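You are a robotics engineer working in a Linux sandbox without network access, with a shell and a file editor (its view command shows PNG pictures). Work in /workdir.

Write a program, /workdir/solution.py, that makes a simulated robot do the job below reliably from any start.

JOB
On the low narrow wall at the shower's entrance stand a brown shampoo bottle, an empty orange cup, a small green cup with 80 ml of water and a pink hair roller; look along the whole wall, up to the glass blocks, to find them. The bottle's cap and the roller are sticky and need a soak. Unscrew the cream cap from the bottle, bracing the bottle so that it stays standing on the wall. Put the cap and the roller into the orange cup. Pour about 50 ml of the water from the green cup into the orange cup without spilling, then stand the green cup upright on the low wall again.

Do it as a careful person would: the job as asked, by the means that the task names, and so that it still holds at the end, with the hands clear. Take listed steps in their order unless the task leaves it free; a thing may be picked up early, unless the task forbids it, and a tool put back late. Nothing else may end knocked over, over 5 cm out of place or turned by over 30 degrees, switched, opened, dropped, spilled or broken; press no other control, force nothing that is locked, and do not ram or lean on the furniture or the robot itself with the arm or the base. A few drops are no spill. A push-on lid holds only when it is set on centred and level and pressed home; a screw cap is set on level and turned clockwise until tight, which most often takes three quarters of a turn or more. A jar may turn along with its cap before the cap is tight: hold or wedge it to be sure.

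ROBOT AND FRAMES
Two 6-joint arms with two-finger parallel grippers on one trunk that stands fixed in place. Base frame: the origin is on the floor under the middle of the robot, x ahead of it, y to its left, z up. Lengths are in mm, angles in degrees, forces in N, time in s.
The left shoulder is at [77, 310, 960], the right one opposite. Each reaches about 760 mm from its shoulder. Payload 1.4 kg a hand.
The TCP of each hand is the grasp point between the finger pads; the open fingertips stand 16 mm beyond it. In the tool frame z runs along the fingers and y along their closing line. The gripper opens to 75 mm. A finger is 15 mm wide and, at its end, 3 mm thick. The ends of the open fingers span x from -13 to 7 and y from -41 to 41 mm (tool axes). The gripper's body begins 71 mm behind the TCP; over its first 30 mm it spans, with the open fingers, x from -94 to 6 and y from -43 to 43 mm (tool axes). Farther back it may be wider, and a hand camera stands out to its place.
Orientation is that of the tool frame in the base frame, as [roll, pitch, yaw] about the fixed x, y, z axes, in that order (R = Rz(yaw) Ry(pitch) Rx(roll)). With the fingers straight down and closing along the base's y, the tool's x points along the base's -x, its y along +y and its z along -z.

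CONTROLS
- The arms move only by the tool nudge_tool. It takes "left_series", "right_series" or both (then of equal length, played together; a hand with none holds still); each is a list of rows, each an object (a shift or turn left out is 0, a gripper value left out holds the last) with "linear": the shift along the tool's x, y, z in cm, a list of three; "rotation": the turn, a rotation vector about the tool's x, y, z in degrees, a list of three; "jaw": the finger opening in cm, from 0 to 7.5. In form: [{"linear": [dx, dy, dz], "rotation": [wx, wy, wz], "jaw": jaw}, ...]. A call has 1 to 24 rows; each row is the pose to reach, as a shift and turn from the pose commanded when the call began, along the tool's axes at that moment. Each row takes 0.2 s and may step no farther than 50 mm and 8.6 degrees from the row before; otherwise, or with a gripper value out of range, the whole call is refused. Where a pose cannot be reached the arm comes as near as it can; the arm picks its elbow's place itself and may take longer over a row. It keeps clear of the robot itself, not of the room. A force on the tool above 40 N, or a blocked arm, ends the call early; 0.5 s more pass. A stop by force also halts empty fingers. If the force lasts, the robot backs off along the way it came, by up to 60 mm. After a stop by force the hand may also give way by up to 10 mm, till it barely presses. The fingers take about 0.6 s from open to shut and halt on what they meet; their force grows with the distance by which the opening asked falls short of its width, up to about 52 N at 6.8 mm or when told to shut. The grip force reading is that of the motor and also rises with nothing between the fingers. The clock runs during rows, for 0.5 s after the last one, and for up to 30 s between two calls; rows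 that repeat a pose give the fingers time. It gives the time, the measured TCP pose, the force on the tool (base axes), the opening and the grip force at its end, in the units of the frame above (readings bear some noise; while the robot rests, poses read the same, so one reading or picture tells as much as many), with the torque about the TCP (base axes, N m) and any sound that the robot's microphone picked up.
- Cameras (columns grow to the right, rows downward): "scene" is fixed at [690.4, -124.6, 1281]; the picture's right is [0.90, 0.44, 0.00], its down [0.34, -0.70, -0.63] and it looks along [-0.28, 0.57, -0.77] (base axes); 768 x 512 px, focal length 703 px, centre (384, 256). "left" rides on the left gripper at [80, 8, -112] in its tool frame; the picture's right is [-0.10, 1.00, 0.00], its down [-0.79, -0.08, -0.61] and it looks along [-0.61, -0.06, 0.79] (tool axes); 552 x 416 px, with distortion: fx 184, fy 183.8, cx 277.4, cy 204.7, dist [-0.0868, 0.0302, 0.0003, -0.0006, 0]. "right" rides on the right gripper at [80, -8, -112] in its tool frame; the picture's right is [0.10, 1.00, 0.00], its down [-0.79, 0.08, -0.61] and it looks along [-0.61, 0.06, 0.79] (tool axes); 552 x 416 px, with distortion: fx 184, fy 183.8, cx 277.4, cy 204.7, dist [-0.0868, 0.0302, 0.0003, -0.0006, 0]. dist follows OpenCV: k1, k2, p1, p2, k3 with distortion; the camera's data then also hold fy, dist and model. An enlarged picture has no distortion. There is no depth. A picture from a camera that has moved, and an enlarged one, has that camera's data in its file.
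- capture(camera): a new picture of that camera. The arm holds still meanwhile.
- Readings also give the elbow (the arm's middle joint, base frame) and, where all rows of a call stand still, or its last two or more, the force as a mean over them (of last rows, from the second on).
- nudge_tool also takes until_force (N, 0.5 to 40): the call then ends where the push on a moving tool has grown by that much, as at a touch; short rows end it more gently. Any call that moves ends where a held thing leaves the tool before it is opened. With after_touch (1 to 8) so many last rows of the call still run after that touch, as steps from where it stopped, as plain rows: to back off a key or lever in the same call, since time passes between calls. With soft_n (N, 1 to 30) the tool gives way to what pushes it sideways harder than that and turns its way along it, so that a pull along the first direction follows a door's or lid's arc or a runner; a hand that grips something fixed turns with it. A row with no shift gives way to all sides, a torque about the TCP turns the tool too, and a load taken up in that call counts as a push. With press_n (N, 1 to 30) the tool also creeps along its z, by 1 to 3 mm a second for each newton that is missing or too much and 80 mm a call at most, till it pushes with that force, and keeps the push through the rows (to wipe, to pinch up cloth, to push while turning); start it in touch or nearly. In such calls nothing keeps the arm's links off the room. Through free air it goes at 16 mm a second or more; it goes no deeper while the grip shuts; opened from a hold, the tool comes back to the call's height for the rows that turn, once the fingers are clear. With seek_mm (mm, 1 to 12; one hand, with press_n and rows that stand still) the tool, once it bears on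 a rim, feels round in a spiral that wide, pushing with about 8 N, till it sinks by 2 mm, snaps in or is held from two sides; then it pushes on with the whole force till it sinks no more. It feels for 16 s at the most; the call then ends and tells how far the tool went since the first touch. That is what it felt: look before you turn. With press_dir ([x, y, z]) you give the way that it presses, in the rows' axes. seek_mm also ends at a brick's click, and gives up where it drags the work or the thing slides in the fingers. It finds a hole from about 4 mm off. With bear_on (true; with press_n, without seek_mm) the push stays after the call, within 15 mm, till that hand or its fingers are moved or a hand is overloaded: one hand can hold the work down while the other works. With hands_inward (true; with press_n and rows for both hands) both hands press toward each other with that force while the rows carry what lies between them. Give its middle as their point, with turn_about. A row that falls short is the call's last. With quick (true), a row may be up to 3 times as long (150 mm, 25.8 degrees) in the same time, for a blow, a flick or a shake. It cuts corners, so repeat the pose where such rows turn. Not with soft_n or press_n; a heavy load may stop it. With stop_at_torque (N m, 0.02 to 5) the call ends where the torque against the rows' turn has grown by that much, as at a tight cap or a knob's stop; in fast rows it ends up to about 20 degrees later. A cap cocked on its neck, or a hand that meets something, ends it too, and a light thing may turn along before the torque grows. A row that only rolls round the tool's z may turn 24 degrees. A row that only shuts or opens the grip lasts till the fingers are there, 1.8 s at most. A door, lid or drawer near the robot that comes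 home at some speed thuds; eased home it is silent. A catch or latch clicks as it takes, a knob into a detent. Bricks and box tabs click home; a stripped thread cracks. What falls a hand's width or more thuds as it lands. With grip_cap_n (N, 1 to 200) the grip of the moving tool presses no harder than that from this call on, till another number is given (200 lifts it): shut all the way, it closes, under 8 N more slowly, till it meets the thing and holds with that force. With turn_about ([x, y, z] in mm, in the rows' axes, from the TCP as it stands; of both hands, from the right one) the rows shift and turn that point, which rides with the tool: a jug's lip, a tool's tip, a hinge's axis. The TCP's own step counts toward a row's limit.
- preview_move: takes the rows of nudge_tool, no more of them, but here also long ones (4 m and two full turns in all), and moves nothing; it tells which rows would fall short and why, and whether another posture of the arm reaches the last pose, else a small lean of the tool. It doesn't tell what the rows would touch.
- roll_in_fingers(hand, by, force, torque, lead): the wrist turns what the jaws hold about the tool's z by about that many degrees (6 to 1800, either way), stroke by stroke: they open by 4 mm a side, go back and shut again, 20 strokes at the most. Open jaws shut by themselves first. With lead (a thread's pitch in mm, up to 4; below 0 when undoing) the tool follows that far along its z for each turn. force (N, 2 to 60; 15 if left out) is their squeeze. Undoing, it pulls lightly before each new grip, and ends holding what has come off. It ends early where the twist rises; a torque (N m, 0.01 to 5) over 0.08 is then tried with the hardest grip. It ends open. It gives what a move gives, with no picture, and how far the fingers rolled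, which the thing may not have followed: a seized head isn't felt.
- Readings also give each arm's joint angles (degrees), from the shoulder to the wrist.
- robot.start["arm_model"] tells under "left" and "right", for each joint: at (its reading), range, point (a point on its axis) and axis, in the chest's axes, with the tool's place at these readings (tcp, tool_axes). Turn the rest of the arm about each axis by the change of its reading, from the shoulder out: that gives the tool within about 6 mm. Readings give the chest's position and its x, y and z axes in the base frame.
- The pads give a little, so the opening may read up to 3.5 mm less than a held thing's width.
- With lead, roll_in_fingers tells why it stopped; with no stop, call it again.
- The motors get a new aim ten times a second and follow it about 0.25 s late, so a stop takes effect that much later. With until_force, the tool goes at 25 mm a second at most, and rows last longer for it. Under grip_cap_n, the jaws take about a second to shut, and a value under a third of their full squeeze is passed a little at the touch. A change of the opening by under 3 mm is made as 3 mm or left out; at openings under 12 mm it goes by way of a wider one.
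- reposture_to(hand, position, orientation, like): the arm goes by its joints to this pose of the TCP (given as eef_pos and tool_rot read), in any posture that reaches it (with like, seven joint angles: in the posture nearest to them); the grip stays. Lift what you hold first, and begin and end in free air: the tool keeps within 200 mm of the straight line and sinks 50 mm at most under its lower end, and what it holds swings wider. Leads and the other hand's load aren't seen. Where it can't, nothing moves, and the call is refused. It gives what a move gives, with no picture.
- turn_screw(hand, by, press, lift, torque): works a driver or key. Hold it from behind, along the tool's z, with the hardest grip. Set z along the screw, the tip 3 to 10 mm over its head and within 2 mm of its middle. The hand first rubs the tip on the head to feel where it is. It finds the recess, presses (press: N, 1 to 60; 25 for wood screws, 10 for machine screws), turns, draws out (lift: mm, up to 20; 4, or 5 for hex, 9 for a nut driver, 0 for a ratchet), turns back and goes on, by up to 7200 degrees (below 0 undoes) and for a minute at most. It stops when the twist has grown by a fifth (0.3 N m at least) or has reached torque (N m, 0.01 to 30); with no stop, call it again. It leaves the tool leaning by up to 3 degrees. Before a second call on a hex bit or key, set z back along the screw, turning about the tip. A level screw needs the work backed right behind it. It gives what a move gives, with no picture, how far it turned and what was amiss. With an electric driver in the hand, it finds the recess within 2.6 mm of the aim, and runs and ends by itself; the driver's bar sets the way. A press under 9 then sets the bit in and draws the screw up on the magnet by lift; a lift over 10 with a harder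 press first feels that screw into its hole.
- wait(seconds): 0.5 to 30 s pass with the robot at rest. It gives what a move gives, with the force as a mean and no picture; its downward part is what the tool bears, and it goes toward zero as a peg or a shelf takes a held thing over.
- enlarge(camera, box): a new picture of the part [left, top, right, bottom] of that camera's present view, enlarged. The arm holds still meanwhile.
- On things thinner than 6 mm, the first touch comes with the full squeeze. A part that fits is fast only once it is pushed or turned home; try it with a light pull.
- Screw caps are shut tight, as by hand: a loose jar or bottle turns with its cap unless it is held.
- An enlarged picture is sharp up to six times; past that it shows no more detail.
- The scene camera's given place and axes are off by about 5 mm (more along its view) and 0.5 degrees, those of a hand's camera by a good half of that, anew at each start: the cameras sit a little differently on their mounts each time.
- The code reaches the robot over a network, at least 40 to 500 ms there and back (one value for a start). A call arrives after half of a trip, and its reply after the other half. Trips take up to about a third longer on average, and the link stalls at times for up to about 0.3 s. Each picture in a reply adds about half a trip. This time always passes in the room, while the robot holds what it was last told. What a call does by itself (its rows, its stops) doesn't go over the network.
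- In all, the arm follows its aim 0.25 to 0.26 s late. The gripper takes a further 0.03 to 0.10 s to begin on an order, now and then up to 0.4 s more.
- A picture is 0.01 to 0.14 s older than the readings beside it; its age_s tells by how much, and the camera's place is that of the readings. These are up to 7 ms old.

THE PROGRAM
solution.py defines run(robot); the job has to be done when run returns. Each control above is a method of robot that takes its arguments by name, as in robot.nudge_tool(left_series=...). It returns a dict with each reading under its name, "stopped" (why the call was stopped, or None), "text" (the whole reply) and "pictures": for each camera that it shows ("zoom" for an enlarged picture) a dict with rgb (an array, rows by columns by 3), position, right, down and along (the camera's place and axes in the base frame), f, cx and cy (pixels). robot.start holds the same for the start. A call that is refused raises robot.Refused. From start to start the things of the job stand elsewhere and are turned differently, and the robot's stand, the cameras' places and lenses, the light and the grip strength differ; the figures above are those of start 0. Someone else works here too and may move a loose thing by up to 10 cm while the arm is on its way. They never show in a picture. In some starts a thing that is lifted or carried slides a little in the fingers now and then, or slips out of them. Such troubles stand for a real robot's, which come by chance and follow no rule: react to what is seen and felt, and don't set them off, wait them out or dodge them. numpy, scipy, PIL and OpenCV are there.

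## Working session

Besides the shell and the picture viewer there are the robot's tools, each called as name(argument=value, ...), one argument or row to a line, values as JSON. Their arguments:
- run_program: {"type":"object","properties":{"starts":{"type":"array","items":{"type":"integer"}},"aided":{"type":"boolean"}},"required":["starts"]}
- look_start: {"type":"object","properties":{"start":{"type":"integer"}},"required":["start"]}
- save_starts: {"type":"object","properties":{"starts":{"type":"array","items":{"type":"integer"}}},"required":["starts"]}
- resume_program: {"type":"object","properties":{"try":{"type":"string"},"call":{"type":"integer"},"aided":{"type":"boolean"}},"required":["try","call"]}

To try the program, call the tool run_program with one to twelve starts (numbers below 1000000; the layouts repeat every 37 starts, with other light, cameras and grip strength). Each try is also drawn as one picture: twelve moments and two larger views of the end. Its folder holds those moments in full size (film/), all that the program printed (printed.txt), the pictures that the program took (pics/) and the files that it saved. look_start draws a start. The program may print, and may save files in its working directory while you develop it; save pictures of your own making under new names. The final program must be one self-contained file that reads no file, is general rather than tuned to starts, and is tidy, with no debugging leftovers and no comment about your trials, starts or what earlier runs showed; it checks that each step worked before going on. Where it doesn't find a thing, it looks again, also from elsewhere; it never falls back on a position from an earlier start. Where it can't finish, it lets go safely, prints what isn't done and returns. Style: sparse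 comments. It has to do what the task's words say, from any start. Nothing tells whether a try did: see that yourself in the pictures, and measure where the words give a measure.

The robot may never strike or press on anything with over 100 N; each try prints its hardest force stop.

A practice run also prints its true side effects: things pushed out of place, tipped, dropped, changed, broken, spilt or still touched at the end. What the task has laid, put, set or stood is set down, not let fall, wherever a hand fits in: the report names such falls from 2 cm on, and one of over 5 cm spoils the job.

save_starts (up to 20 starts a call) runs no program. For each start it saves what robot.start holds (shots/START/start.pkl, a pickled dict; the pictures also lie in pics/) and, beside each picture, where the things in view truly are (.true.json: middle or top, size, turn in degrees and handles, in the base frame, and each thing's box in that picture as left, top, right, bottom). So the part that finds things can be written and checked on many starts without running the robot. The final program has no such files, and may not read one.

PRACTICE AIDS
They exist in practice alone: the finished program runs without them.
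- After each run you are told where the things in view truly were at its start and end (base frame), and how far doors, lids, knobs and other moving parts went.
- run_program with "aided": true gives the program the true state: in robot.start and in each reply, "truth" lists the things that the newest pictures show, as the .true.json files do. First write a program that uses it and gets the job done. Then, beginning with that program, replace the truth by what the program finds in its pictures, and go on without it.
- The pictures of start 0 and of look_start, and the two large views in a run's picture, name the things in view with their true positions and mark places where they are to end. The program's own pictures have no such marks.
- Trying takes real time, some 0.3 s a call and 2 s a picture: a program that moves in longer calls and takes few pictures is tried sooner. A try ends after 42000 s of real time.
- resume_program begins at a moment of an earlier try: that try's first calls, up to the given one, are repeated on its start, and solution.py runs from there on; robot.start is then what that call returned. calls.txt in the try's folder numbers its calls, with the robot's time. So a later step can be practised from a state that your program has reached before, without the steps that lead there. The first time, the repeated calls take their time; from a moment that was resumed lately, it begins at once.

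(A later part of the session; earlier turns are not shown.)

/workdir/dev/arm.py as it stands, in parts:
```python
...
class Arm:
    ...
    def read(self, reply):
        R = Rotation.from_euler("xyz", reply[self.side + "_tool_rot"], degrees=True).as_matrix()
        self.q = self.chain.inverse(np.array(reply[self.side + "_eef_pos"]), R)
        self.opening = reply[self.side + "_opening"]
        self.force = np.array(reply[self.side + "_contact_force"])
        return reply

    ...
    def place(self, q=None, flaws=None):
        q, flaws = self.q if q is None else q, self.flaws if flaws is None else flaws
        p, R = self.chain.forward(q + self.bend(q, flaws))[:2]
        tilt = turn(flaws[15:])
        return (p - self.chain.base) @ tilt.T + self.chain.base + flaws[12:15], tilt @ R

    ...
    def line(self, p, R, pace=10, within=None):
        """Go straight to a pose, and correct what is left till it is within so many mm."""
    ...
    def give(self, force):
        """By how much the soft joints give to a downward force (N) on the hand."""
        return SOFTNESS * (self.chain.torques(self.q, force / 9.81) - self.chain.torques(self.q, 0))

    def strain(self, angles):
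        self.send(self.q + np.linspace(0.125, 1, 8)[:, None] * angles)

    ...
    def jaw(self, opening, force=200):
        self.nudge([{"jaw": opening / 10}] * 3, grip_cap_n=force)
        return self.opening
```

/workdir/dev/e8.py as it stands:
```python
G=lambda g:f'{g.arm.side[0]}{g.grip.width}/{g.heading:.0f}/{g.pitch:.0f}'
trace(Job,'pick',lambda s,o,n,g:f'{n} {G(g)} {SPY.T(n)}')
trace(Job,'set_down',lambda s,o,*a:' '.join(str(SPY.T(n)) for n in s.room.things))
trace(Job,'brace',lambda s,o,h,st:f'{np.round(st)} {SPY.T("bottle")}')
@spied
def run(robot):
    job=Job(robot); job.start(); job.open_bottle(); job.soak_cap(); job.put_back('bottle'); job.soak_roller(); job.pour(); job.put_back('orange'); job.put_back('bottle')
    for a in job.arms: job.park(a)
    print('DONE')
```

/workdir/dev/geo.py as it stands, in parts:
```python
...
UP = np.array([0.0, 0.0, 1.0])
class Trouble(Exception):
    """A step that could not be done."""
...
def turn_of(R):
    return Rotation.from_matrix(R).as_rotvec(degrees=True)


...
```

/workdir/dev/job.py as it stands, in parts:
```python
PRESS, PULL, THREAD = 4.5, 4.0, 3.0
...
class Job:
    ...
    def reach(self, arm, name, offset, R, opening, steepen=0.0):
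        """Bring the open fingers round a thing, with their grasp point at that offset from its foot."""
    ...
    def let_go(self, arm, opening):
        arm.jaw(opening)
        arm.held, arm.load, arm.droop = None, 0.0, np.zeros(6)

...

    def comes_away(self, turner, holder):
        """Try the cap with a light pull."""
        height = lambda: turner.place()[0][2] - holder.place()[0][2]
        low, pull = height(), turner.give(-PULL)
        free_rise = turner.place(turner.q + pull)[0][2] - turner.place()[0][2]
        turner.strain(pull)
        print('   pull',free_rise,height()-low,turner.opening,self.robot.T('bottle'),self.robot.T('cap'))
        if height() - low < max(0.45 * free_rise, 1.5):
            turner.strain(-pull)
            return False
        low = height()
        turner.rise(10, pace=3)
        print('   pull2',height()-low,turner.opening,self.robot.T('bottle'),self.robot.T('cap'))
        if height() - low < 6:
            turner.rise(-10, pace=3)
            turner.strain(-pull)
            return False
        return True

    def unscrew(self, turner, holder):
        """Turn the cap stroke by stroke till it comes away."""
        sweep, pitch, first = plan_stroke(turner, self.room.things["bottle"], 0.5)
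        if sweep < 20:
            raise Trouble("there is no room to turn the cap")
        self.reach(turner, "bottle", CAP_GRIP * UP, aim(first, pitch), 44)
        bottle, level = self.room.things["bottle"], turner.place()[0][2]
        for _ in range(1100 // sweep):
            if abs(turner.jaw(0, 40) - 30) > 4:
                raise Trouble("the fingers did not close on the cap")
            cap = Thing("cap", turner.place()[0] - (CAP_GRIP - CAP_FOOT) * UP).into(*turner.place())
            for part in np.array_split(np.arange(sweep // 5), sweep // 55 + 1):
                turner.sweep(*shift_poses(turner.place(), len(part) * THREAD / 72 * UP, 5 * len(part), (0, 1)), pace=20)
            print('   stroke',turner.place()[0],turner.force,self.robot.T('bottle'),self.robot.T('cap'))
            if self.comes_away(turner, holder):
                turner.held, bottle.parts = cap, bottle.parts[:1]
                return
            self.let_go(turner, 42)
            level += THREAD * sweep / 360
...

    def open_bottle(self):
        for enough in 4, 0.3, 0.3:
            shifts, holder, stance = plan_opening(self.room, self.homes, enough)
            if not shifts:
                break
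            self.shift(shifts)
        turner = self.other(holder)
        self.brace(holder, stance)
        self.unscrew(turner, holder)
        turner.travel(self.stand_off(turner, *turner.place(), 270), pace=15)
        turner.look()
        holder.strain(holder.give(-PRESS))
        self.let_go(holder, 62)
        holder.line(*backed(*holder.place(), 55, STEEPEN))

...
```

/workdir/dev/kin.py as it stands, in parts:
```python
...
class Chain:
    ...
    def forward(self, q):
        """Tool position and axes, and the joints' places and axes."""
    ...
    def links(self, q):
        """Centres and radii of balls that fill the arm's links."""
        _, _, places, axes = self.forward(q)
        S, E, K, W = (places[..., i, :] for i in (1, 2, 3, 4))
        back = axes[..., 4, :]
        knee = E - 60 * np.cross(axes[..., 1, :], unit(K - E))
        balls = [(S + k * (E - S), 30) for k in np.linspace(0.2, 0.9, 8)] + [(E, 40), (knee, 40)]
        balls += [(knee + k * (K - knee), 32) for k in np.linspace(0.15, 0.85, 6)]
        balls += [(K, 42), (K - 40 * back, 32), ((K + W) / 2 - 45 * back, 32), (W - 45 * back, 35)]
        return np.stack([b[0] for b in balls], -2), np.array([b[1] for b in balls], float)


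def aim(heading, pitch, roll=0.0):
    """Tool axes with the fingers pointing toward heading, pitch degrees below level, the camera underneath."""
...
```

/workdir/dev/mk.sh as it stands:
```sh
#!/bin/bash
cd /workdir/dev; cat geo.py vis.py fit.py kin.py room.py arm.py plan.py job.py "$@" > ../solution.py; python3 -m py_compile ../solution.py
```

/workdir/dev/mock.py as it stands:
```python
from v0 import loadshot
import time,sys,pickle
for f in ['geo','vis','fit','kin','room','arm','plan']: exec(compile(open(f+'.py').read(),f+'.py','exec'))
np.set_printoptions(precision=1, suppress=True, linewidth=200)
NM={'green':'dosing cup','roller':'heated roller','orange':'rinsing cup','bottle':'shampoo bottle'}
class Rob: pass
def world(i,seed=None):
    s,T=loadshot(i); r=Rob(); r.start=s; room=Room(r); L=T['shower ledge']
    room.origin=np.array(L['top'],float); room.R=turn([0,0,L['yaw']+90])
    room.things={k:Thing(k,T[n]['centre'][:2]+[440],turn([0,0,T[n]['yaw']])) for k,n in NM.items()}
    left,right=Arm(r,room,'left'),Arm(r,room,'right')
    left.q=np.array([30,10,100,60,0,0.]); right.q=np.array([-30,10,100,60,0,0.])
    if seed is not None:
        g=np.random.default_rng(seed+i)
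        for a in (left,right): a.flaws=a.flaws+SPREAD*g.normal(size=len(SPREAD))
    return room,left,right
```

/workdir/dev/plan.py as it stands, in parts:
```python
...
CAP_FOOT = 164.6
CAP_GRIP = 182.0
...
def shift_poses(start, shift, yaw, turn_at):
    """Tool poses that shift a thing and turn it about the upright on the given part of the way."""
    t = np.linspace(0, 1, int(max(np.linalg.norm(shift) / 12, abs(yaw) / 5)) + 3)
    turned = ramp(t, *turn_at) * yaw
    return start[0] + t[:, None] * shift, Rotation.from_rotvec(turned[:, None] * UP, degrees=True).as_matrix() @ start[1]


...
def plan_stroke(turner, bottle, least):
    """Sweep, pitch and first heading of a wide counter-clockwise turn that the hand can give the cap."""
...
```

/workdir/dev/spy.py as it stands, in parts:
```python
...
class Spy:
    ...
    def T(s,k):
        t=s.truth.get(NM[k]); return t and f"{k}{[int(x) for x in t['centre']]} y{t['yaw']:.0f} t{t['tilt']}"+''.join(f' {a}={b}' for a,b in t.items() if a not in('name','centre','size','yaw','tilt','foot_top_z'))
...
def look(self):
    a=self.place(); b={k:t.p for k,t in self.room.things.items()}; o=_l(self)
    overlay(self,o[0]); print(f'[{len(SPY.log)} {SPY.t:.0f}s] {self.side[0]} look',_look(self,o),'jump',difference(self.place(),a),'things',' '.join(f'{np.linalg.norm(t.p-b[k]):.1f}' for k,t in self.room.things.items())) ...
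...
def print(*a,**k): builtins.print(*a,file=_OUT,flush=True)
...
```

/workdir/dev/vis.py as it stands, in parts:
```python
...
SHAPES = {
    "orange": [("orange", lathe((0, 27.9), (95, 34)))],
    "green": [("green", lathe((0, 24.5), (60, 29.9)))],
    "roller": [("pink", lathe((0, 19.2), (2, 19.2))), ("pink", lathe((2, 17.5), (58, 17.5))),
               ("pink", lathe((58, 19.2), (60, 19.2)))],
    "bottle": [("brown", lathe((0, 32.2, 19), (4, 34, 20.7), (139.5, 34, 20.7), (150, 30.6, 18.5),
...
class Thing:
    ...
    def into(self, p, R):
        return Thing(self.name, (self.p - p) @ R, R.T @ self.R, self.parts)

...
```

```bash
cd /workdir/dev && cat > /tmp/a.py <<'E'
import pickle,numpy as np
from base import *
for f in ['geo','vis','fit','kin']: exec(open(f+'.py').read())
from mock import world
room,L,R=world(3)
C=L.chain
q=np.array([10,60,90,20,25,30.])
p,Rm,P,A=C.forward(q)
for j in range(6):
    d=np.eye(6)[j]*.01
    p2,R2=C.forward(q+d)[:2]
    print(j,turn_of(R2@Rm.T)/.01,A[j])
E
cp /tmp/a.py t_ax.py; python3 t_ax.py; grep -n "def forward" -A18 old/*.py | grep -n "return W" ; ls old; python3 t_flex2.py 2>&1 | tail -40
```

```text
0 [ 0. -0.  1.] [0. 0. 1.]
1 [-0.2  1.   0. ] [-0.2  1.   0. ]
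2 [-0.2  1.   0. ] [-0.2  1.   0. ]
3 [-0.2  1.   0. ] [-0.2  1.   0. ]
4 [1.  0.2 0.2] [-1.  -0.2 -0.2]
5 [ 0.1  0.4 -0.9] [ 0.1  0.4 -0.9]
14:old/kin.py-68-        return W + R @ self.tool, R, places, np.stack([UP + 0 * S, left, left, left, n, z], -2)
fit.py
geo.py
job1.py
kin.py
plan1.py
vis.py
['off', 'mt', 'mr', 'bt', 'br'] [1.12 1.07 0.75 0.18 0.19 0.17] seq [12.   3.7  2.4  2.4  2.3  2.4  1.6  2. ]
['off', 'mt', 'mr', 'bt', 'br', 'tau'] [1.   0.97 0.74 0.13 0.12 0.17] seq [11.9  3.6  2.4  2.2  2.1  2.1  1.3  1.9]
    off [-0.  0.  0.  0. -0.  0.] [0.27 0.74 0.76 2.54 1.19 1.27]
    mt [ 0. -0. -0.] [2.52 2.17 2.49]
    mr [0. 0. 0.] [0.19 0.15 0.2 ]
    bt [ 0. -0.  0.] [10.39  2.06  1.13]
    br [ 0. -0. -0.] [0.03 1.04 0.27]
    tau [-0.01  0.08  0.48  1.3 ] [0.01 0.01 0.1  0.48]
['off', 'mt', 'mr', 'bt', 'br', 'tau', 'dir'] [0.64 0.68 0.63 0.12 0.11 0.08] seq [11.4  3.   1.9  1.5  1.4  1.5  1.   1.1]
['off', 'mt', 'mr', 'bt', 'br', 'tau', 'lag'] [0.76 0.76 0.63 0.12 0.12 0.1 ] seq [11.4  3.5  2.2  1.5  1.5  1.5  1.2  1.2]
['off', 'mt', 'mr', 'bt', 'br', 'tau', 'sgn'] [0.98 0.96 0.74 0.1  0.12 0.16] seq [12.   3.4  2.4  2.2  2.   1.9  1.5  1.7]
['off', 'mt', 'mr', 'tau', 'sgn', 'dir', 'lag', 'bt', 'br', 'harm'] [0.59 0.67 0.62 0.09 0.11 0.07] seq [11.5  2.9  1.8  1.5  1.4  1.2  1.2  0.9]
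    off [-0.  0.  0.  0. -0.  0.] [0.27 0.76 0.35 2.51 1.21 1.22]
    mt [ 0. -0. -0.] [2.3 2.2 2.8]
    mr [0. 0. 0.] [0.18 0.16 0.2 ]
    tau [0.04 0.02 0.32 0.2 ] [0.   0.01 0.03 0.13]
    sgn [0.06 0.14 0.14 0.05] [0.02 0.02 0.01 0.04]
    dir [-0.13 -0.03 -0.01 -0.    0.04 -0.02] [0.01 0.01 0.03 0.01 0.01 0.02]
    lag [-0.08 -0.01 -0.   -0.02 -0.   -0.05] [0.02 0.01 0.01 0.02 0.05 0.03]
    bt [ 0. -0. -0.] [10.42  1.75  1.  ]
    br [-0. -0. -0.] [0.05 1.   0.27]
    harm [ 0. -0.  0.  0.  0. -0.] [0.04 0.04 0.02 0.02 0.05 0.02]
('start1', 'left') [-14.72  -0.17   0.52] [ 0.01 -0.93 -0.27] [-0.76 -3.75 -1.08] [0.02 0.01 0.09]
('start1', 'right') [21.47 -2.18 -0.46] [-0.02 -0.99 -0.08] [ 1.6  -3.92 -1.77] [ 0.05 -0.09  0.06]
('tart17', 'left') [ 4.99 -2.72  0.28] [-0.05 -0.76 -0.39] [0.64 0.79 0.63] [ 0.35 -0.1  -0.01]
('tart17', 'right') [-5.16 -1.31 -0.18] [ 0.01 -0.84  0.01] [-0.    0.28 -3.06] [-0.02 -0.1   0.06]
('tart18', 'left') [10.3   0.12 -1.23] [ 0.01 -0.96 -0.12] [-2.81 -0.41  3.8 ] [0.16 0.05 0.05]
('tart18', 'right') [-5.84  2.05  0.11] [ 0.03 -1.43  0.14] [-3.66 -0.34  3.79] [-0.12  0.43 -0.04]
('tart29', 'left') [-0.74 -1.94  0.06] [ 0.   -1.26 -0.06] [ 1.23 -0.08 -2.5 ] [-0.2   0.    0.02]
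('start8', 'left') [ 6.13 -1.09 -0.9 ] [ 0.   -0.87 -0.15] [-0.7   2.43 -0.45] [ 0.22  0.11 -0.02]
('start8', 'right') [-8.08  1.12  0.41] [-0.01 -0.69  0.09] [ 4.47  2.13 -4.03] [-0.15 -0.04 -0.06]
```

```bash
cd /workdir/dev && python3 - <<'E'
import re
s=open('kin.py').read()
s=s.replace("left, left, left, n, z], -2)","left, left, left, -n, z], -2)").replace("back = axes[..., 4, :]","back = -axes[..., 4, :]")
open('kin.py','w').write(s)
s=open('job.py').read()
a=s.index("    def comes_away"); b=s.index("    def open_bottle")
s=s[:a]+'''    def comes_away(self, turner, holder):
        """Try the cap with a light pull, and if it yields, with as much again."""
        height = lambda: turner.place()[0][2] - holder.place()[0][2]
        low, pull = height(), turner.give(-PULL)
        free_rise = turner.place(turner.q + pull)[0][2] - turner.place()[0][2]
        for pulls, share in (1, 0.25), (2, 0.8):
            turner.strain(pull)
            print('   pull',free_rise,height()-low,turner.opening,self.robot.T('bottle'),self.robot.T('cap'))
            if height() - low < share * free_rise:
                turner.strain(-pulls * pull)
                return False
        return True

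    def unscrew(self, turner, holder):
        """Turn the cap stroke by stroke till it comes away."""
        sweep, pitch, first = plan_stroke(turner, self.room.things["bottle"], 0.5)
        if sweep < 20:
            raise Trouble("there is no room to turn the cap")
        self.reach(turner, "bottle", CAP_GRIP * UP, aim(first, pitch), 44)
        for turned in range(sweep, 1100, sweep):
            if abs(turner.jaw(0, 40) - 30) > 4:
                raise Trouble("the fingers did not close on the cap")
            cap = Thing("cap", turner.place()[0] - (CAP_GRIP - CAP_FOOT) * UP).into(*turner.place())
            for part in np.array_split(np.arange(sweep // 5), sweep // 55 + 1):
                turner.sweep(*shift_poses(turner.place(), len(part) * THREAD / 72 * UP, 5 * len(part), (0, 1)), pace=20)
            print('   stroke',turner.place()[0],turner.force,self.robot.T('bottle'),self.robot.T('cap'))
            if self.comes_away(turner, holder):
                turner.held, self.room.things["bottle"].parts = cap, SHAPES["bottle"][:1]
                return
            self.let_go(turner, 42)
            grasp = lambda: self.room.things["bottle"].p + (CAP_GRIP + THREAD * min(turned / 360, 1)) * UP
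            turner.sweep(np.tile(grasp(), (13, 1)), aim(first + np.linspace(sweep, 0, 13), pitch), pace=25)
            turner.look()
            turner.line(grasp(), aim(first, pitch), within=1.2)
        raise Trouble("the cap does not come off")

'''+s[b:]
open('job.py','w').write(s)
E
./mk.sh spy.py e8.py
```

```text
(no output)
```

run_program(
  starts=[3,16],
  aided=true,
)

```text
start 3: the program ran to its end; ended at 318 s after 192 calls; force stops 0; side effects: shampoo ledge was pushed out of place; shampoo ledge/cap is still touched; picture: runs/015_start3/film.png
truly, at the start (base frame, mm): shampoo bottle middle [345.0, 421.0, 521.0], turned 70.0 degrees; shampoo bottle cap middle [345.0, 421.0, 615.0], turned 70.0 degrees; rinsing cup middle [346.0, 88.0, 488.0], turned -92.0 degrees; heated roller middle [350.0, 9.0, 470.0], turned 0.0 degrees; dosing cup middle [334.0, 241.0, 470.0], turned 86.0 degrees; shower ledge top [350.0, 230.0, 440.0], turned 0.0 degrees
truly, at the end (base frame, mm): shampoo bottle middle [344.0, 245.0, 521.0], turned 75.0 degrees; shampoo bottle cap middle [365.0, 236.0, 723.0], turned -11.0 degrees; rinsing cup middle [346.0, 88.0, 488.0], turned -92.0 degrees; heated roller middle [350.0, 9.0, 470.0], turned 0.0 degrees; dosing cup middle [361.0, 172.0, 470.0], turned 86.0 degrees; shower ledge top [350.0, 230.0, 440.0], turned 0.0 degrees
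n send
    reply = self.nudge(rows, **options)
  File "solution.py", line 870, in nudge
    reply = self.robot.nudge_tool(**{self.side + "_series": rows}, **options)
  File "solution.py", line 1628, in call
    o=getattr(s.r,name)(**kw); s.note(o)
           ~~~~~~~~~~~~^^
Refused: row 1 steps farther than a row can; nothing moved

start 16: the program ran to its end; ended at 632 s after 376 calls; force stops 0; side effects: spilled 11 ml or g; something was spilt; picture: runs/015_start16/film.png
truly, at the start (base frame, mm): shampoo bottle middle [544.0, 48.0, 521.0], turned -102.0 degrees; shampoo bottle cap middle [544.0, 48.0, 615.0], turned -102.0 degrees; rinsing cup middle [361.0, -131.0, 488.0], turned 38.0 degrees; heated roller middle [318.0, -198.0, 470.0], turned -44.0 degrees; dosing cup middle [482.0, -31.0, 470.0], turned 39.0 degrees; shower ledge top [410.0, -84.0, 440.0], turned -45.0 degrees
truly, at the end (base frame, mm): shampoo bottle middle [533.0, 37.0, 521.0], turned -107.0 degrees; shampoo bottle cap middle [365.0, -124.0, 457.0], turned -4.0 degrees; rinsing cup middle [360.0, -131.0, 488.0], turned 44.0 degrees; heated roller middle [358.0, -139.0, 497.0], turned -27.0 degrees; dosing cup middle [451.0, -64.0, 470.0], turned 0.0 degrees; shower ledge top [410.0, -84.0, 440.0], turned -45.0 degrees
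```

```bash
cd /workdir/runs; for r in 015_start3 015_start16; do echo == $r; grep -E "pick|set_down|brace|!!|pull|stroke|dip|pour" $r/trace.txt | cut -c1-230; done; tail -32 015_start3/trace.txt | cut -c1-200
```

```text
== 015_start3
[54 86s cpu1.6]  pick green l58/80/90 green[333, 241, 477] y86 t0
[65 100s cpu0.8]  set_down orange[346, 88, 488] y-92 t0 roller[350, 9, 470] y0 t0 bottle[345, 421, 521] y70 t0 green[361, 172, 470] y86 t0
[92 137s cpu1.5]  pick bottle l31/270/130 bottle[346, 420, 526] y70 t0
[109 160s cpu0.8]  set_down orange[346, 88, 488] y-92 t0 roller[350, 9, 470] y0 t0 green[361, 172, 470] y86 t0 bottle[343, 246, 521] y71 t0
[132 198s cpu2.0]  brace [ 80.  28. 134.  32.] bottle[343, 245, 521] y71 t0
   stroke [337.2 243.  622.7] [ 0.1  1.8 -1.9] bottle[343, 246, 521] y75 t0 cap[343, 245, 615] y139 t0
   pull 5.682199399000751 0.2934486885064871 30.0 bottle[343, 246, 521] y75 t0 cap[343, 245, 615] y140 t0
   stroke [337.4 243.2 623.2] [-0.5  0.9 -1.2] bottle[343, 246, 521] y75 t0 cap[343, 245, 616] y-151 t0
   pull 5.714346287078115 0.18778328703876923 29.7 bottle[343, 246, 521] y74 t0 cap[343, 245, 616] y-150 t0
   stroke [338.5 242.2 623.5] [ 1.1  0.8 -4.2] bottle[344, 245, 521] y74 t0 cap[344, 245, 617] y-81 t0
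   pull 5.649973679500022 0.3728026904275339 29.7 bottle[344, 245, 521] y74 t0 cap[344, 245, 617] y-81 t0
   stroke [338.5 240.8 624.3] [-0.2  1.1 -2.5] bottle[343, 245, 521] y75 t0 cap[343, 245, 618] y-11 t0
   pull 5.756636330751803 6.243857952188478 30.0 bottle[343, 245, 521] y75 t0 cap[352, 242, 624] y-11 t2
   pull 5.756636330751803 14.533671103137294 30.0 bottle[343, 245, 521] y75 t0 cap[363, 237, 633] y-11 t5
  !! 191 nudge_tool None ['right hand out of reach, approached as far as the arm can: row 5 (row 5: the arm would meet the other arm; short by 11.0 mm and 4.0 degrees)']
    job=Job(robot); job.start(); job.open_bottle(); job.soak_cap(); job.put_back('bottle'); job.soak_roller(); job.pour(); job.put_back('orange'); job.put_back('bottle')
== 015_start16
[50 92s cpu1.7]  pick green l58/350/40 green[482, -30, 476] y39 t0
[62 111s cpu0.9]  set_down orange[361, -131, 488] y38 t0 roller[318, -198, 470] y-44 t0 bottle[544, 48, 521] y-102 t0 green[448, -67, 470] y0 t0
[88 148s cpu1.7]  pick bottle r31/40/40 bottle[541, 45, 524] y-102 t1
[101 168s cpu0.7]  set_down orange[361, -131, 488] y38 t0 roller[318, -198, 470] y-44 t0 green[448, -67, 470] y0 t0 bottle[485, -4, 521] y-57 t0
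[121 202s cpu1.7]  brace [-55.  15.  95.  20.] bottle[484, -5, 521] y-56 t0
   stroke [474.    0.7 625.8] [-7.5 -6.1  2.8] bottle[484, -5, 521] y-55 t0 cap[485, -4, 616] y64 t1
   pull 15.685608136180008 1.0730256478125284 29.9 bottle[484, -5, 521] y-55 t1 cap[485, -4, 616] y64 t1
   stroke [473.4  -1.2 620.5] [-6.1 -4.5  1.7] bottle[484, -5, 521] y-55 t0 cap[484, -4, 617] y-176 t0
   pull 15.581650210921225 1.206758556138766 29.7 bottle[484, -5, 521] y-55 t1 cap[484, -4, 617] y-176 t1
   stroke [477.7  -1.1 624.8] [ 1.   1.  -0.4] bottle[483, -5, 521] y-56 t0 cap[492, -11, 613] y-55 t1
   pull 15.887145409469099 23.922939406001774 29.0 bottle[483, -5, 521] y-56 t0 cap[505, -2, 637] y-55 t1
   pull 15.887145409469099 37.65951930547169 29.0 bottle[483, -5, 521] y-56 t0 cap[512, 3, 650] y-55 t3
  !! 184 nudge_tool None ['left hand out of reach, approached as far as the arm can: row 14 (row 14: the arm would meet the other arm; short by 3.0 mm and 1.0 degrees)']
   dip [ 359.3 -143.3  502. ] cap[369, -144, 513] y-56 t1
[241 406s cpu1.5]  pick bottle l68/396/40 bottle[487, -11, 533] y-56 t0
[259 433s cpu0.7]  set_down orange[359, -132, 488] y44 t0 roller[318, -198, 470] y-44 t0 green[448, -67, 470] y0 t0 bottle[533, 37, 521] y-107 t0
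[286 471s cpu1.6]  pick roller r37/60/74 roller[319, -198, 476] y-45 t0
   dip [ 352.1 -129.9  472.6] roller[358, -138, 500] y-35 t0
[335 536s cpu1.3]  pick green r58/130/90 green[447, -68, 476] y0 t0
   pour 25.25 green[399, -176, 557] y3 t26
   pour 51.25 green[398, -176, 557] y12 t52
   pour 59.25 green[398, -177, 559] y17 t59
[373 623s cpu0.7]  set_down orange[360, -131, 488] y44 t0 bottle[533, 37, 521] y-107 t0 green[451, -64, 470] y0 t0
    ~~~~~~~~~~~^^^^^^^^^^^^^^^^^^^^^^^^^^^^
  File "solution.py", line 1553, in put_in
    self.park(self.other(arm))
    ~~~~~~~~~^^^^^^^^^^^^^^^^^
  File "solution.py", line 1371, in park
    self.go_to_best(arm, goals, marks)
    ~~~~~~~~~~~~~~~^^^^^^^^^^^^^^^^^^^
  File "solution.py", line 1351, in go_to_best
    arm.travel(goals[k])
    ~~~~~~~~~~^^^^^^^^^^
  File "solution.py", line 1641, in g
    t=time.process_time(); o=f(self,*a,**k); print(f'[{len(SPY.log)} {SPY.t:.0f}s cpu{time.process_time()-t:.1f}] {getattr(self,"side","")[:1]} {name}',show(self,o,*a,**k)); return o
                             ~^^^^^^^^^^^^^
  File "solution.py", line 985, in travel
    self.follow(path, pace)
    ~~~~~~~~~~~^^^^^^^^^^^^
  File "solution.py", line 903, in follow
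    self.send(np.column_stack([np.interp(at, run, angles) for angles in path.T]))
    ~~~~~~~~~^^^^^^^^^^^^^^^^^^^^^^^^^^^^^^^^^^^^^^^^^^^^^^^^^^^^^^^^^^^^^^^^^^^^
  File "solution.py", line 888, in send
    reply = self.nudge(rows, **options)
  File "solution.py", line 870, in nudge
    reply = self.robot.nudge_tool(**{self.side + "_series": rows}, **options)
  File "solution.py", line 1628, in call
    o=getattr(s.r,name)(**kw); s.note(o)
           ~~~~~~~~~~~~^^
Refused: row 1 steps farther than a row can; nothing moved
```

View /workdir/runs/015_start16/film.png

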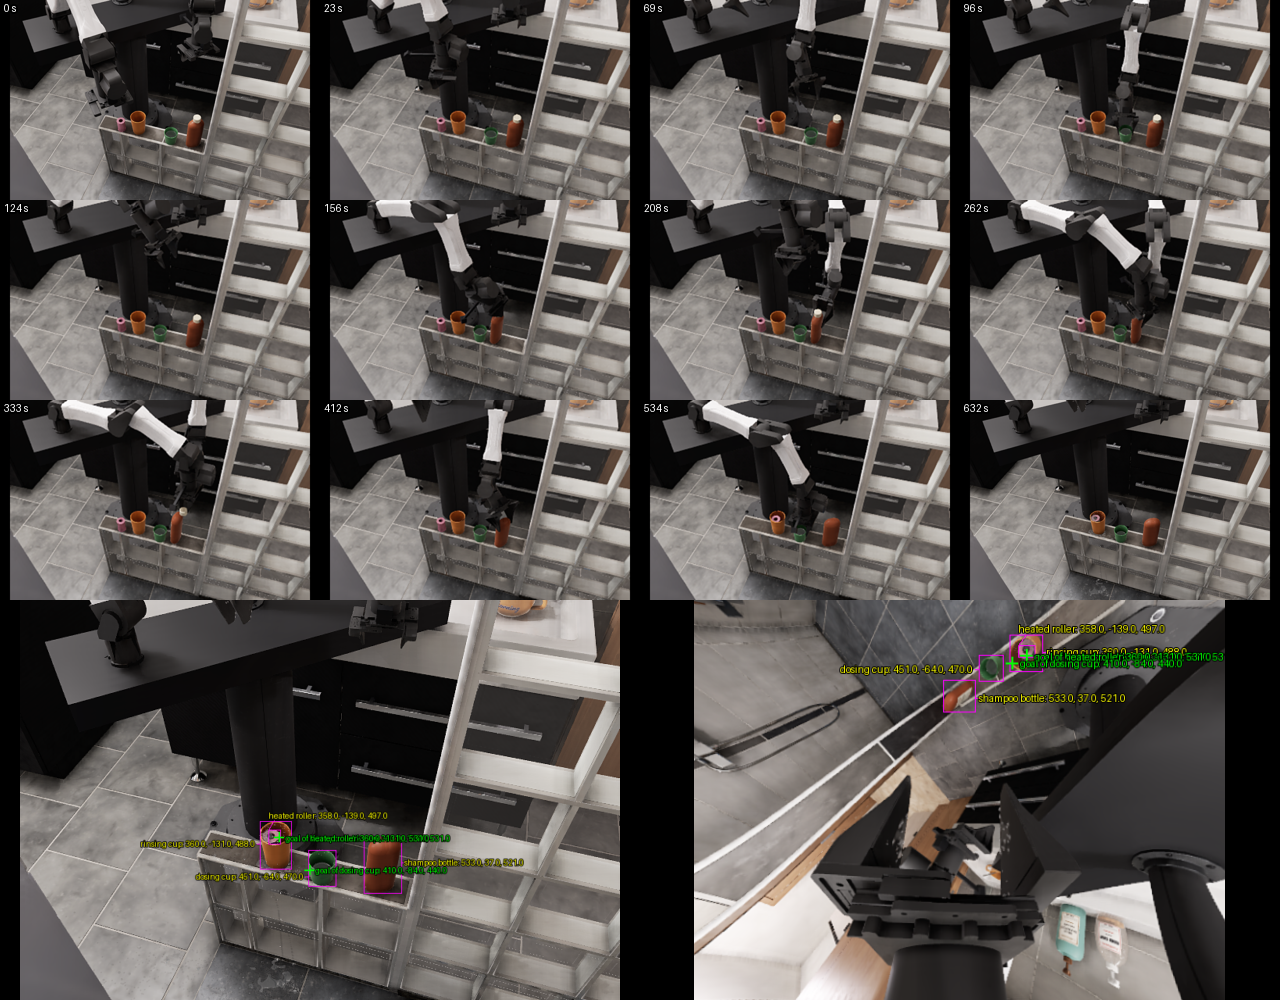

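```bash
cd /workdir/dev; cat pic.py; sed -n '/pick green r58/,$p' ../runs/015_start16/trace.txt | cut -c1-200; grep -n scene ../runs/015_start16/calls.txt | tail -12; tail -45 ../runs/015_start3/trace.txt | head -14 | cut -c1-220
```

```text
import pickle,sys,cv2,numpy as np
d=sys.argv[1]; import glob; d=glob.glob('/workdir/runs/'+d+'*')[0]
start,log=pickle.load(open(d+'/log.pkl','rb')); ims=[]
for a in sys.argv[2:]:
    n,*box=map(int,a.split(','))
    p=list(log[n-1][2]['pictures'].values())[0]; im=cv2.imdecode(p['rgb'],1)[...,::-1]
    if box: im=im[box[1]:box[3],box[0]:box[2]]
    ims.append(cv2.resize(im,None,fx=400/im.shape[0],fy=400/im.shape[0],interpolation=cv2.INTER_CUBIC))
cv2.imwrite('/tmp/p.png',np.hstack(ims))
[335 536s cpu1.3]  pick green r58/130/90 green[447, -68, 476] y0 t0
[338 549s cpu0.1] r travel q [  26.   76.  101.    2.   -1. -105.] err [0.18, -0.24, -0.47, 0.47, -0.16, 0.24]
[339 549s cpu0.1]  survey unseen  moved 
[340 549s] r look held 0.93/51 [ 1.1  0.2 47. ] [  0.8  -0.5 -57.3] o0.92/12 b0.64/45 vague 1.9 jump [ 0.8  0.3  0.9  0.  -0.2 -0. ] things 0.0 0.4
   pour 25.25 green[399, -176, 557] y3 t26
[343 554s] r look held 0.98/51 [ 0.9  0.3 46.8] [  0.3  -0.2 -57.3] o1.00/10 b0.56/32 vague 1.8 jump [-0.  -0.3  0.4 -0.2 -0.  -0.1] things 0.0 0.4
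   pour 51.25 green[398, -176, 557] y12 t52
[349 572s] r look held 0.96/51 [ 0.9  0.6 46.7] [  0.1  -0.1 -57.3] o0.00/0 b0.63/22 vague 1.8 jump [ 0.3  0.3  0.5 -0.  -0.2 -0.1] things 0.0 0.0
   pour 59.25 green[398, -177, 559] y17 t59
[354 585s] r look held 0.94/50 [ 0.4  0.8 47.2] [ -0.3   0.2 -57.3] o0.00/0 b0.68/19 vague 1.8 jump [ 0.   0.3  0.3 -0.1 -0.  -0. ] things 0.0 0.0
[359 608s cpu0.1] r travel q [ 37.  95.  56.  28.   1. -94.] err [-0.0, -0.29, 0.66, -0.33, 0.38, 0.37]
[360 608s] r look held 0.82/45 [ 1.2  0.5 46.7] [  0.4  -0.1 -57.3] o0.94/101 b0.94/66 vague 1.4 jump [-0.6  0.2 -1.   0.1  0.3  0.2] things 1.0 0.5
[365 614s cpu0.0] r line [440.  -64.4 492.7] miss [-1.  -1.   0.1  0.1  0.2 -0.3] F [-0.2  0.2 -2.5]
[366 614s] r look held 0.83/44 [ 0.9  0.4 46.4] [  1.3  -0.3 -57.3] o0.95/105 b0.98/53 vague 1.2 jump [-0.4  0.2 -0.3  0.1 -0.1  0.1] things 0.9 1.1
[368 617s cpu0.0] r line [439.5 -64.2 492.3] miss [ 0.2  0.3  0.4 -0.   0.  -0.1] F [-4.9 -4.7  4.9]
[369 619s cpu0.0] r line [439.5 -64.2 484.3] miss [ 1.7  1.4  2.4  0.2 -0.2  0.1] F [-4.8 -4.1  4.4]
[370 620s cpu0.0] r jaw (75,) 75.0
[371 623s cpu0.0] r line [441.  -62.  542.2] miss [-2.3 -1.4 -2.1 -0.3  0.2 -0. ] F [ 2.   1.5 -3.1]
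[372 623s] r look o0.97/99 b0.98/91 g0.74/50 vague 1.1 jump [-0.  -0.2  0.5  0.1  0.1 -0. ] things 1.0 0.9 1.3
[373 623s cpu0.1]  survey unseen  moved 
[373 623s cpu0.7]  set_down orange[360, -131, 488] y44 t0 bottle[533, 37, 521] y-107 t0 green[451, -64, 470] y0 t0
[375 632s cpu0.0] r travel q [ 44. -20. 116.  54.  -4. -53.] err [0.44, -0.51, 0.03, 0.03, -0.33, 0.05]
DONE
[187 307s] l look held 1.00/17 [-3.1  0.  17.1] [ 10.1  -0.  -56.4] o1.00/24 r1.00/9 g0.00/0 b0.43/3 vague 2.3 jump [-1.5 -0.6 -0.7 -0.1  0.5 -0.1] things 0.0 0.0 0.0 0.0
[189 311s cpu0.0] r jaw (62,) 61.9
[190 316s cpu0.0] r line [325.  175.3 617.3] miss [ 1.2  1.  -2.3  0.7 -0.4 -0.3] F [ 0.6  1.1 -2.7]
  !! 191 nudge_tool None ['right hand out of reach, approached as far as the arm can: row 5 (row 5: the arm would meet the other arm; short by 11.0 mm and 4.0 degrees)']
Traceback (most recent call last):
  File "solution.py", line 1665, in run
    try: body(SPY)
         ~~~~^^^^^
  File "solution.py", line 1675, in run
    job=Job(robot); job.start(); job.open_bottle(); job.soak_cap(); job.put_back('bottle'); job.soak_roller(); job.pour(); job.put_back('orange'); job.put_back('bottle')
                                                    ~~~~~~~~~~~~^^
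  File "solution.py", line 1571, in soak_cap
    self.put_in(arm, 2, range(50, 120, 10))
    ~~~~~~~~~~~^^^^^^^^^^^^^^^^^^^^^^^^^^^^
```

```bash
cd /workdir/dev; python3 - <<'E'
import pickle
start,log=pickle.load(open('../runs/015_start16/log.pkl','rb'))
for i,(n,kw,o) in enumerate(log):
    if i>305 and (n!='nudge_tool' or 338<i<358): print(i+1,n,{k:v for k,v in kw.items() if 'series' not in k},o.get('t'))
E
python3 pic.py 015_start16 342 348 352
```

```text
307 enlarge {'camera': 'right', 'box': [0, 0, 552, 416]} None
310 enlarge {'camera': 'scene', 'box': [329, 305, 436, 379]} None
314 enlarge {'camera': 'scene', 'box': [190, 192, 535, 425]} None
315 enlarge {'camera': 'right', 'box': [0, 0, 552, 416]} None
317 enlarge {'camera': 'scene', 'box': [190, 192, 535, 425]} None
319 enlarge {'camera': 'right', 'box': [0, 0, 552, 416]} None
324 enlarge {'camera': 'right', 'box': [0, 0, 552, 416]} None
330 enlarge {'camera': 'right', 'box': [0, 0, 552, 416]} None
335 enlarge {'camera': 'right', 'box': [0, 0, 552, 416]} None
339 enlarge {'camera': 'scene', 'box': [190, 192, 535, 425]} None
340 enlarge {'camera': 'right', 'box': [0, 0, 552, 416]} None
341 nudge_tool {} 554.2
342 enlarge {'camera': 'scene', 'box': [219, 224, 427, 365]} None
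343 enlarge {'camera': 'right', 'box': [0, 0, 552, 416]} None
344 nudge_tool {} 559.0
345 nudge_tool {} 563.4
346 nudge_tool {} 567.8
347 nudge_tool {} 572.2
348 enlarge {'camera': 'scene', 'box': [219, 224, 427, 365]} None
349 enlarge {'camera': 'right', 'box': [0, 0, 552, 416]} None
350 nudge_tool {} 577.2
351 nudge_tool {} 581.2
352 enlarge {'camera': 'scene', 'box': [219, 224, 427, 365]} None
353 wait {'seconds': 3} 584.9
354 enlarge {'camera': 'right', 'box': [0, 0, 552, 416]} None
355 nudge_tool {} 589.4
356 nudge_tool {} 593.6
357 nudge_tool {} 597.8
358 nudge_tool {} 603.0
360 enlarge {'camera': 'right', 'box': [0, 0, 552, 416]} None
366 enlarge {'camera': 'right', 'box': [0, 0, 552, 416]} None
372 enlarge {'camera': 'right', 'box': [0, 0, 552, 416]} None
373 enlarge {'camera': 'scene', 'box': [190, 192, 535, 425]} None
376 enlarge {'camera': 'scene', 'box': [331, 306, 438, 380]} None
```

```bash
cd /workdir/dev; python3 pic.py 015_start16 342 348 352; cp /tmp/p.png /tmp/p1.png; python3 pic.py 015_start16 343 349 354; cp /tmp/p.png /tmp/p2.png;  python3 pic.py 015_start16 310 376 360; python3 -c "
import cv2,numpy as np
I=[cv2.imread('/tmp/'+n+'.png') for n in ('p1','p2','p')]
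w=max(i.shape[1] for i in I)
cv2.imwrite('/tmp/p.png',np.vstack([np.pad(i,((0,0),(0,w-i.shape[1]),(0,0))) for i in I]))"
```

```text
(no output)
```

View /tmp/p.png

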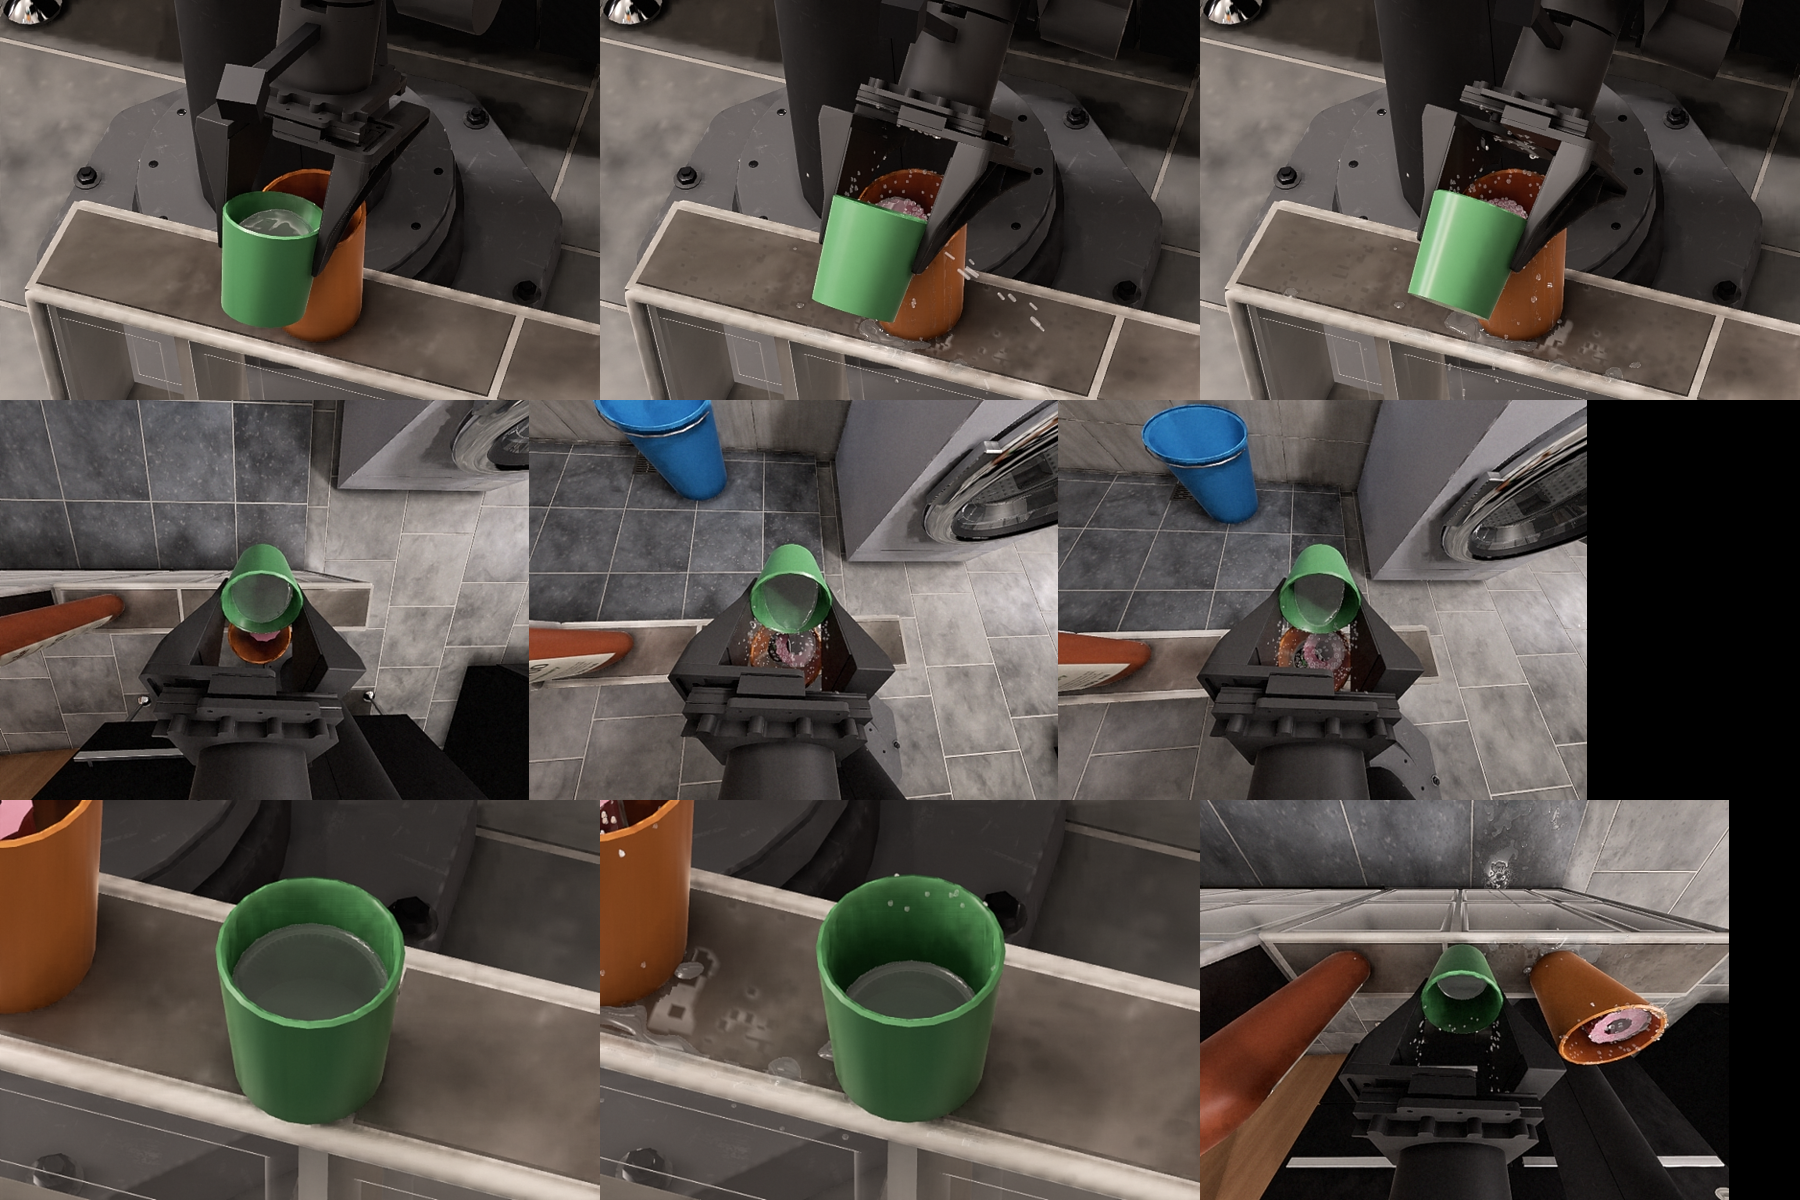

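```bash
cd /workdir/dev; ls ../runs/015_start3; python3 - <<'E'
from mock import *
for run,k in (('015_start3',191),('015_start16',184)):
    start,log=pickle.load(open(f'../runs/{run}/log.pkl','rb'))
    print(log[k-1][2]['text'])
    print(len(list(log[k-1][1].values())[0]),np.array([r['linear']+r['rotation'] for r in list(log[k-1][1].values())[0]]))
    print(log[k-2][2]['text'][:700])
E
```

```text
calls.txt
film
film.png
log.pkl
pics
printed.txt
solution.py
trace.txt
views.pkl
t: 318.3
left_eef_pos: [364.7, 234.2, 722.8]
left_tool_rot: [-177.6, -15.9, -72.7]
left_contact_force: [2.1, 1.0, -2.9]
left_ft_torque: [0.05, -0.05, 0.04]
left_opening: 30.0
left_grasp_force: 34.7
left_joint angles: [-3.3, 34.5, 0.0, 137.2, 2.0, 75.2, 105.1]
left_elbow: [229.1, 310.0, 1178.0]
right_eef_pos: [328.5, 180.5, 633.3]
right_tool_rot: [177.1, 40.6, -105.8]
right_contact_force: [1.8, 3.7, -3.6]
right_ft_torque: [0.07, -0.04, 0.05]
right_opening: 61.9
right_grasp_force: 0.1
right_joint angles: [57.8, 72.6, 0.0, 81.1, -12.5, 76.7, -12.7]
right_elbow: [205.0, -70.0, 1039.1]
right hand out of reach, approached as far as the arm can: row 5 (row 5: the arm would meet the other arm; short by 11.0 mm and 4.0 degrees)
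right joints allow a turn about the tool's z of: [0.0, -100.0]
chest position: [-0.0, -0.0, 960.0]
chest axes: [[1.0, 0.0, 0.0], [0.0, 1.0, 0.0], [0.0, 0.0, 1.0]]
17 [[  0.6  -0.1  -0.2  -0.1   0.8   1.3]
 [  0.7  -0.2  -0.5  -0.3   1.3   2.7]
 [  1.   -0.4  -1.1  -0.2   2.2   4.9]
 [  1.3  -0.8  -1.8  -0.1   3.5   7.7]
 [  1.7  -1.2  -2.6   0.2   4.9  11. ]
 [  2.   -1.6  -3.7   0.5   6.6  14.8]
 [  2.3  -2.3  -5.2   1.7   8.7  18.7]
 [  2.5  -2.9  -6.9   2.4  10.8  22.8]
 [  2.7  -3.4  -8.6   3.1  12.9  26.9]
 [  2.4  -4.  -10.8   4.2  14.9  29.4]
 [  2.1  -4.6 -12.9   5.1  16.7  30.9]
 [  1.8  -5.  -14.9   5.9  18.2  31.3]
 [  1.5  -5.4 -16.7   6.6  19.6  32.1]
 [  1.3  -5.6 -18.3   7.2  20.7  32.7]
 [  1.2  -5.7 -19.4   7.7  21.6  33.2]
 [  1.2  -5.8 -20.2   7.9  22.1  33.5]
 [  1.1  -5.8 -20.5   8.   22.3  33.6]]
t: 315.6
left_eef_pos: [364.8, 234.2, 722.8]
left_tool_rot: [-177.6, -15.9, -72.7]
left_contact_force: [1.1, 1.9, -2.7]
left_ft_torque: [0.06, -0.01, 0.01]
left_opening: 30.0
left_grasp_force: 34.7
left_joint angles: [-3.3, 34.5, 0.0, 137.2, 2.0, 75.2, 105.1]
left_elbow: [229.1, 310.0, 1178.0]
right_eef_pos: [324.1, 197.6, 626.7]
right_tool_rot: [-177.2, 43.5, -97.4]
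right_contact_force: [0.6, 1.1, -2.7]
right_ft_torque: [0.01, 0.06, -0.01]
right_opening: 61.9
right_grasp_force: 0.0
right_joint angles: [59.5, 75.0, 0.0, 79.6, -16.6, 77.0, -17.0]
right_elbow: [200.0, -63.1, 1027.9]
right joints allow a turn about the tool's z of: [0.0, -100.0]
chest position: [-0.0, -0.0, 960.0]
chest axes: [
t: 327.2
left_eef_pos: [454.3, 37.5, 557.1]
left_tool_rot: [-175.3, 57.3, 128.5]
left_contact_force: [0.5, -0.5, -3.6]
left_ft_torque: [-0.05, -0.02, 0.03]
left_opening: 62.1
left_grasp_force: 0.1
left_joint angles: [26.2, 86.0, 0.0, 101.4, -60.8, 64.4, -14.8]
left_elbow: [314.1, 174.8, 977.9]
left hand out of reach, approached as far as the arm can: row 14 (row 14: the arm would meet the other arm; short by 3.0 mm and 1.0 degrees)
right_eef_pos: [505.1, 16.0, 663.3]
right_tool_rot: [-176.7, 9.4, -57.2]
right_contact_force: [3.9, 2.5, -2.1]
right_ft_torque: [0.02, 0.05, 0.02]
right_opening: 29.0
right_grasp_force: 37.3
right_joint angles: [37.1, 91.4, 0.0, 22.7, 61.8, 80.9, -85.0]
right_elbow: [285.9, -128.8, 954.2]
left joints allow a turn about the tool's z of: [100.0, -130.0]
chest position: [0.1, -0.1, 960.1]
chest axes: [[1.0, 0.0, 0.0], [0.0, 1.0, 0.0], [0.0, 0.0, 1.0]]
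19 [[ 0.5 -0.1 -0.3 -0.1  1.2 -0.2]
 [ 0.5  0.1 -0.5 -0.6  1.8 -0.3]
 [ 0.4  0.1 -0.7 -0.6  2.6 -0.3]
 [ 0.3  0.1 -0.9 -0.6  3.6 -0.3]
 [ 0.2  0.  -1.2 -0.6  4.8 -0.4]
 [ 0.1  0.  -1.6 -0.6  6.3 -0.4]
 [-0.1 -0.  -2.  -0.6  7.8 -0.4]
 [-0.3 -0.  -2.4 -0.6  9.5 -0.5]
 [-0.4 -0.1 -2.8 -0.7 11.2 -0.5]
 [-0.6 -0.1 -3.2 -0.7 12.9 -0.6]
 [-0.8 -0.1 -3.6 -0.7 14.6 -0.6]
 [-0.9 -0.2 -4.  -0.6 16.3 -0.6]
 [-1.1 -0.4 -4.3 -0.4 17.8 -0.6]
 [-1.2 -0.5 -4.6 -0.3 19.2 -0.6]
 [-1.3 -0.5 -4.9 -0.3 20.5 -0.6]
 [-1.4 -0.5 -5.2 -0.4 21.5 -0.7]
 [-1.5 -0.5 -5.3 -0.4 22.3 -0.7]
 [-1.6 -0.5 -5.5 -0.4 22.8 -0.7]
 [-1.6 -0.6 -5.5 -0.4 23.  -0.7]]
t: 323.9
left_eef_pos: [475.0, 10.7, 530.9]
left_tool_rot: [-172.9, 73.7, 131.3]
left_contact_force: [-1.6, 0.8, -1.1]
left_mean force: [-1.58, 0.54, -1.04]
left_ft_torque: [0.01, 0.05, 0.06]
left_opening: 62.1
left_grasp_force: 0.1
left_joint angles: [26.4, 104.5, 0.0, 83.0, -79.1, 61.6, -7.0]
left_elbow: [306.9, 178.1, 893.9]
right_eef_pos: [505.1, 15.9, 663.1]
right_tool_rot: [-176.7, 9.4, -57.2]
right_contact_force: [4.3, 2.1, -2.5]
right_mean force: [3.92, 2.51, -2.67]
right_ft_torque: [0.01, 0.03, 0.02]
right_opening: 29.0
right_grasp_force: 37.3
right_joint angles: [37.1, 91.4, 0.0, 22.7, 61.8, 80.9, -85.0]
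right_elbow: [286.1, -128.9, 953.0]
left joints allow a turn about the tool's 
```

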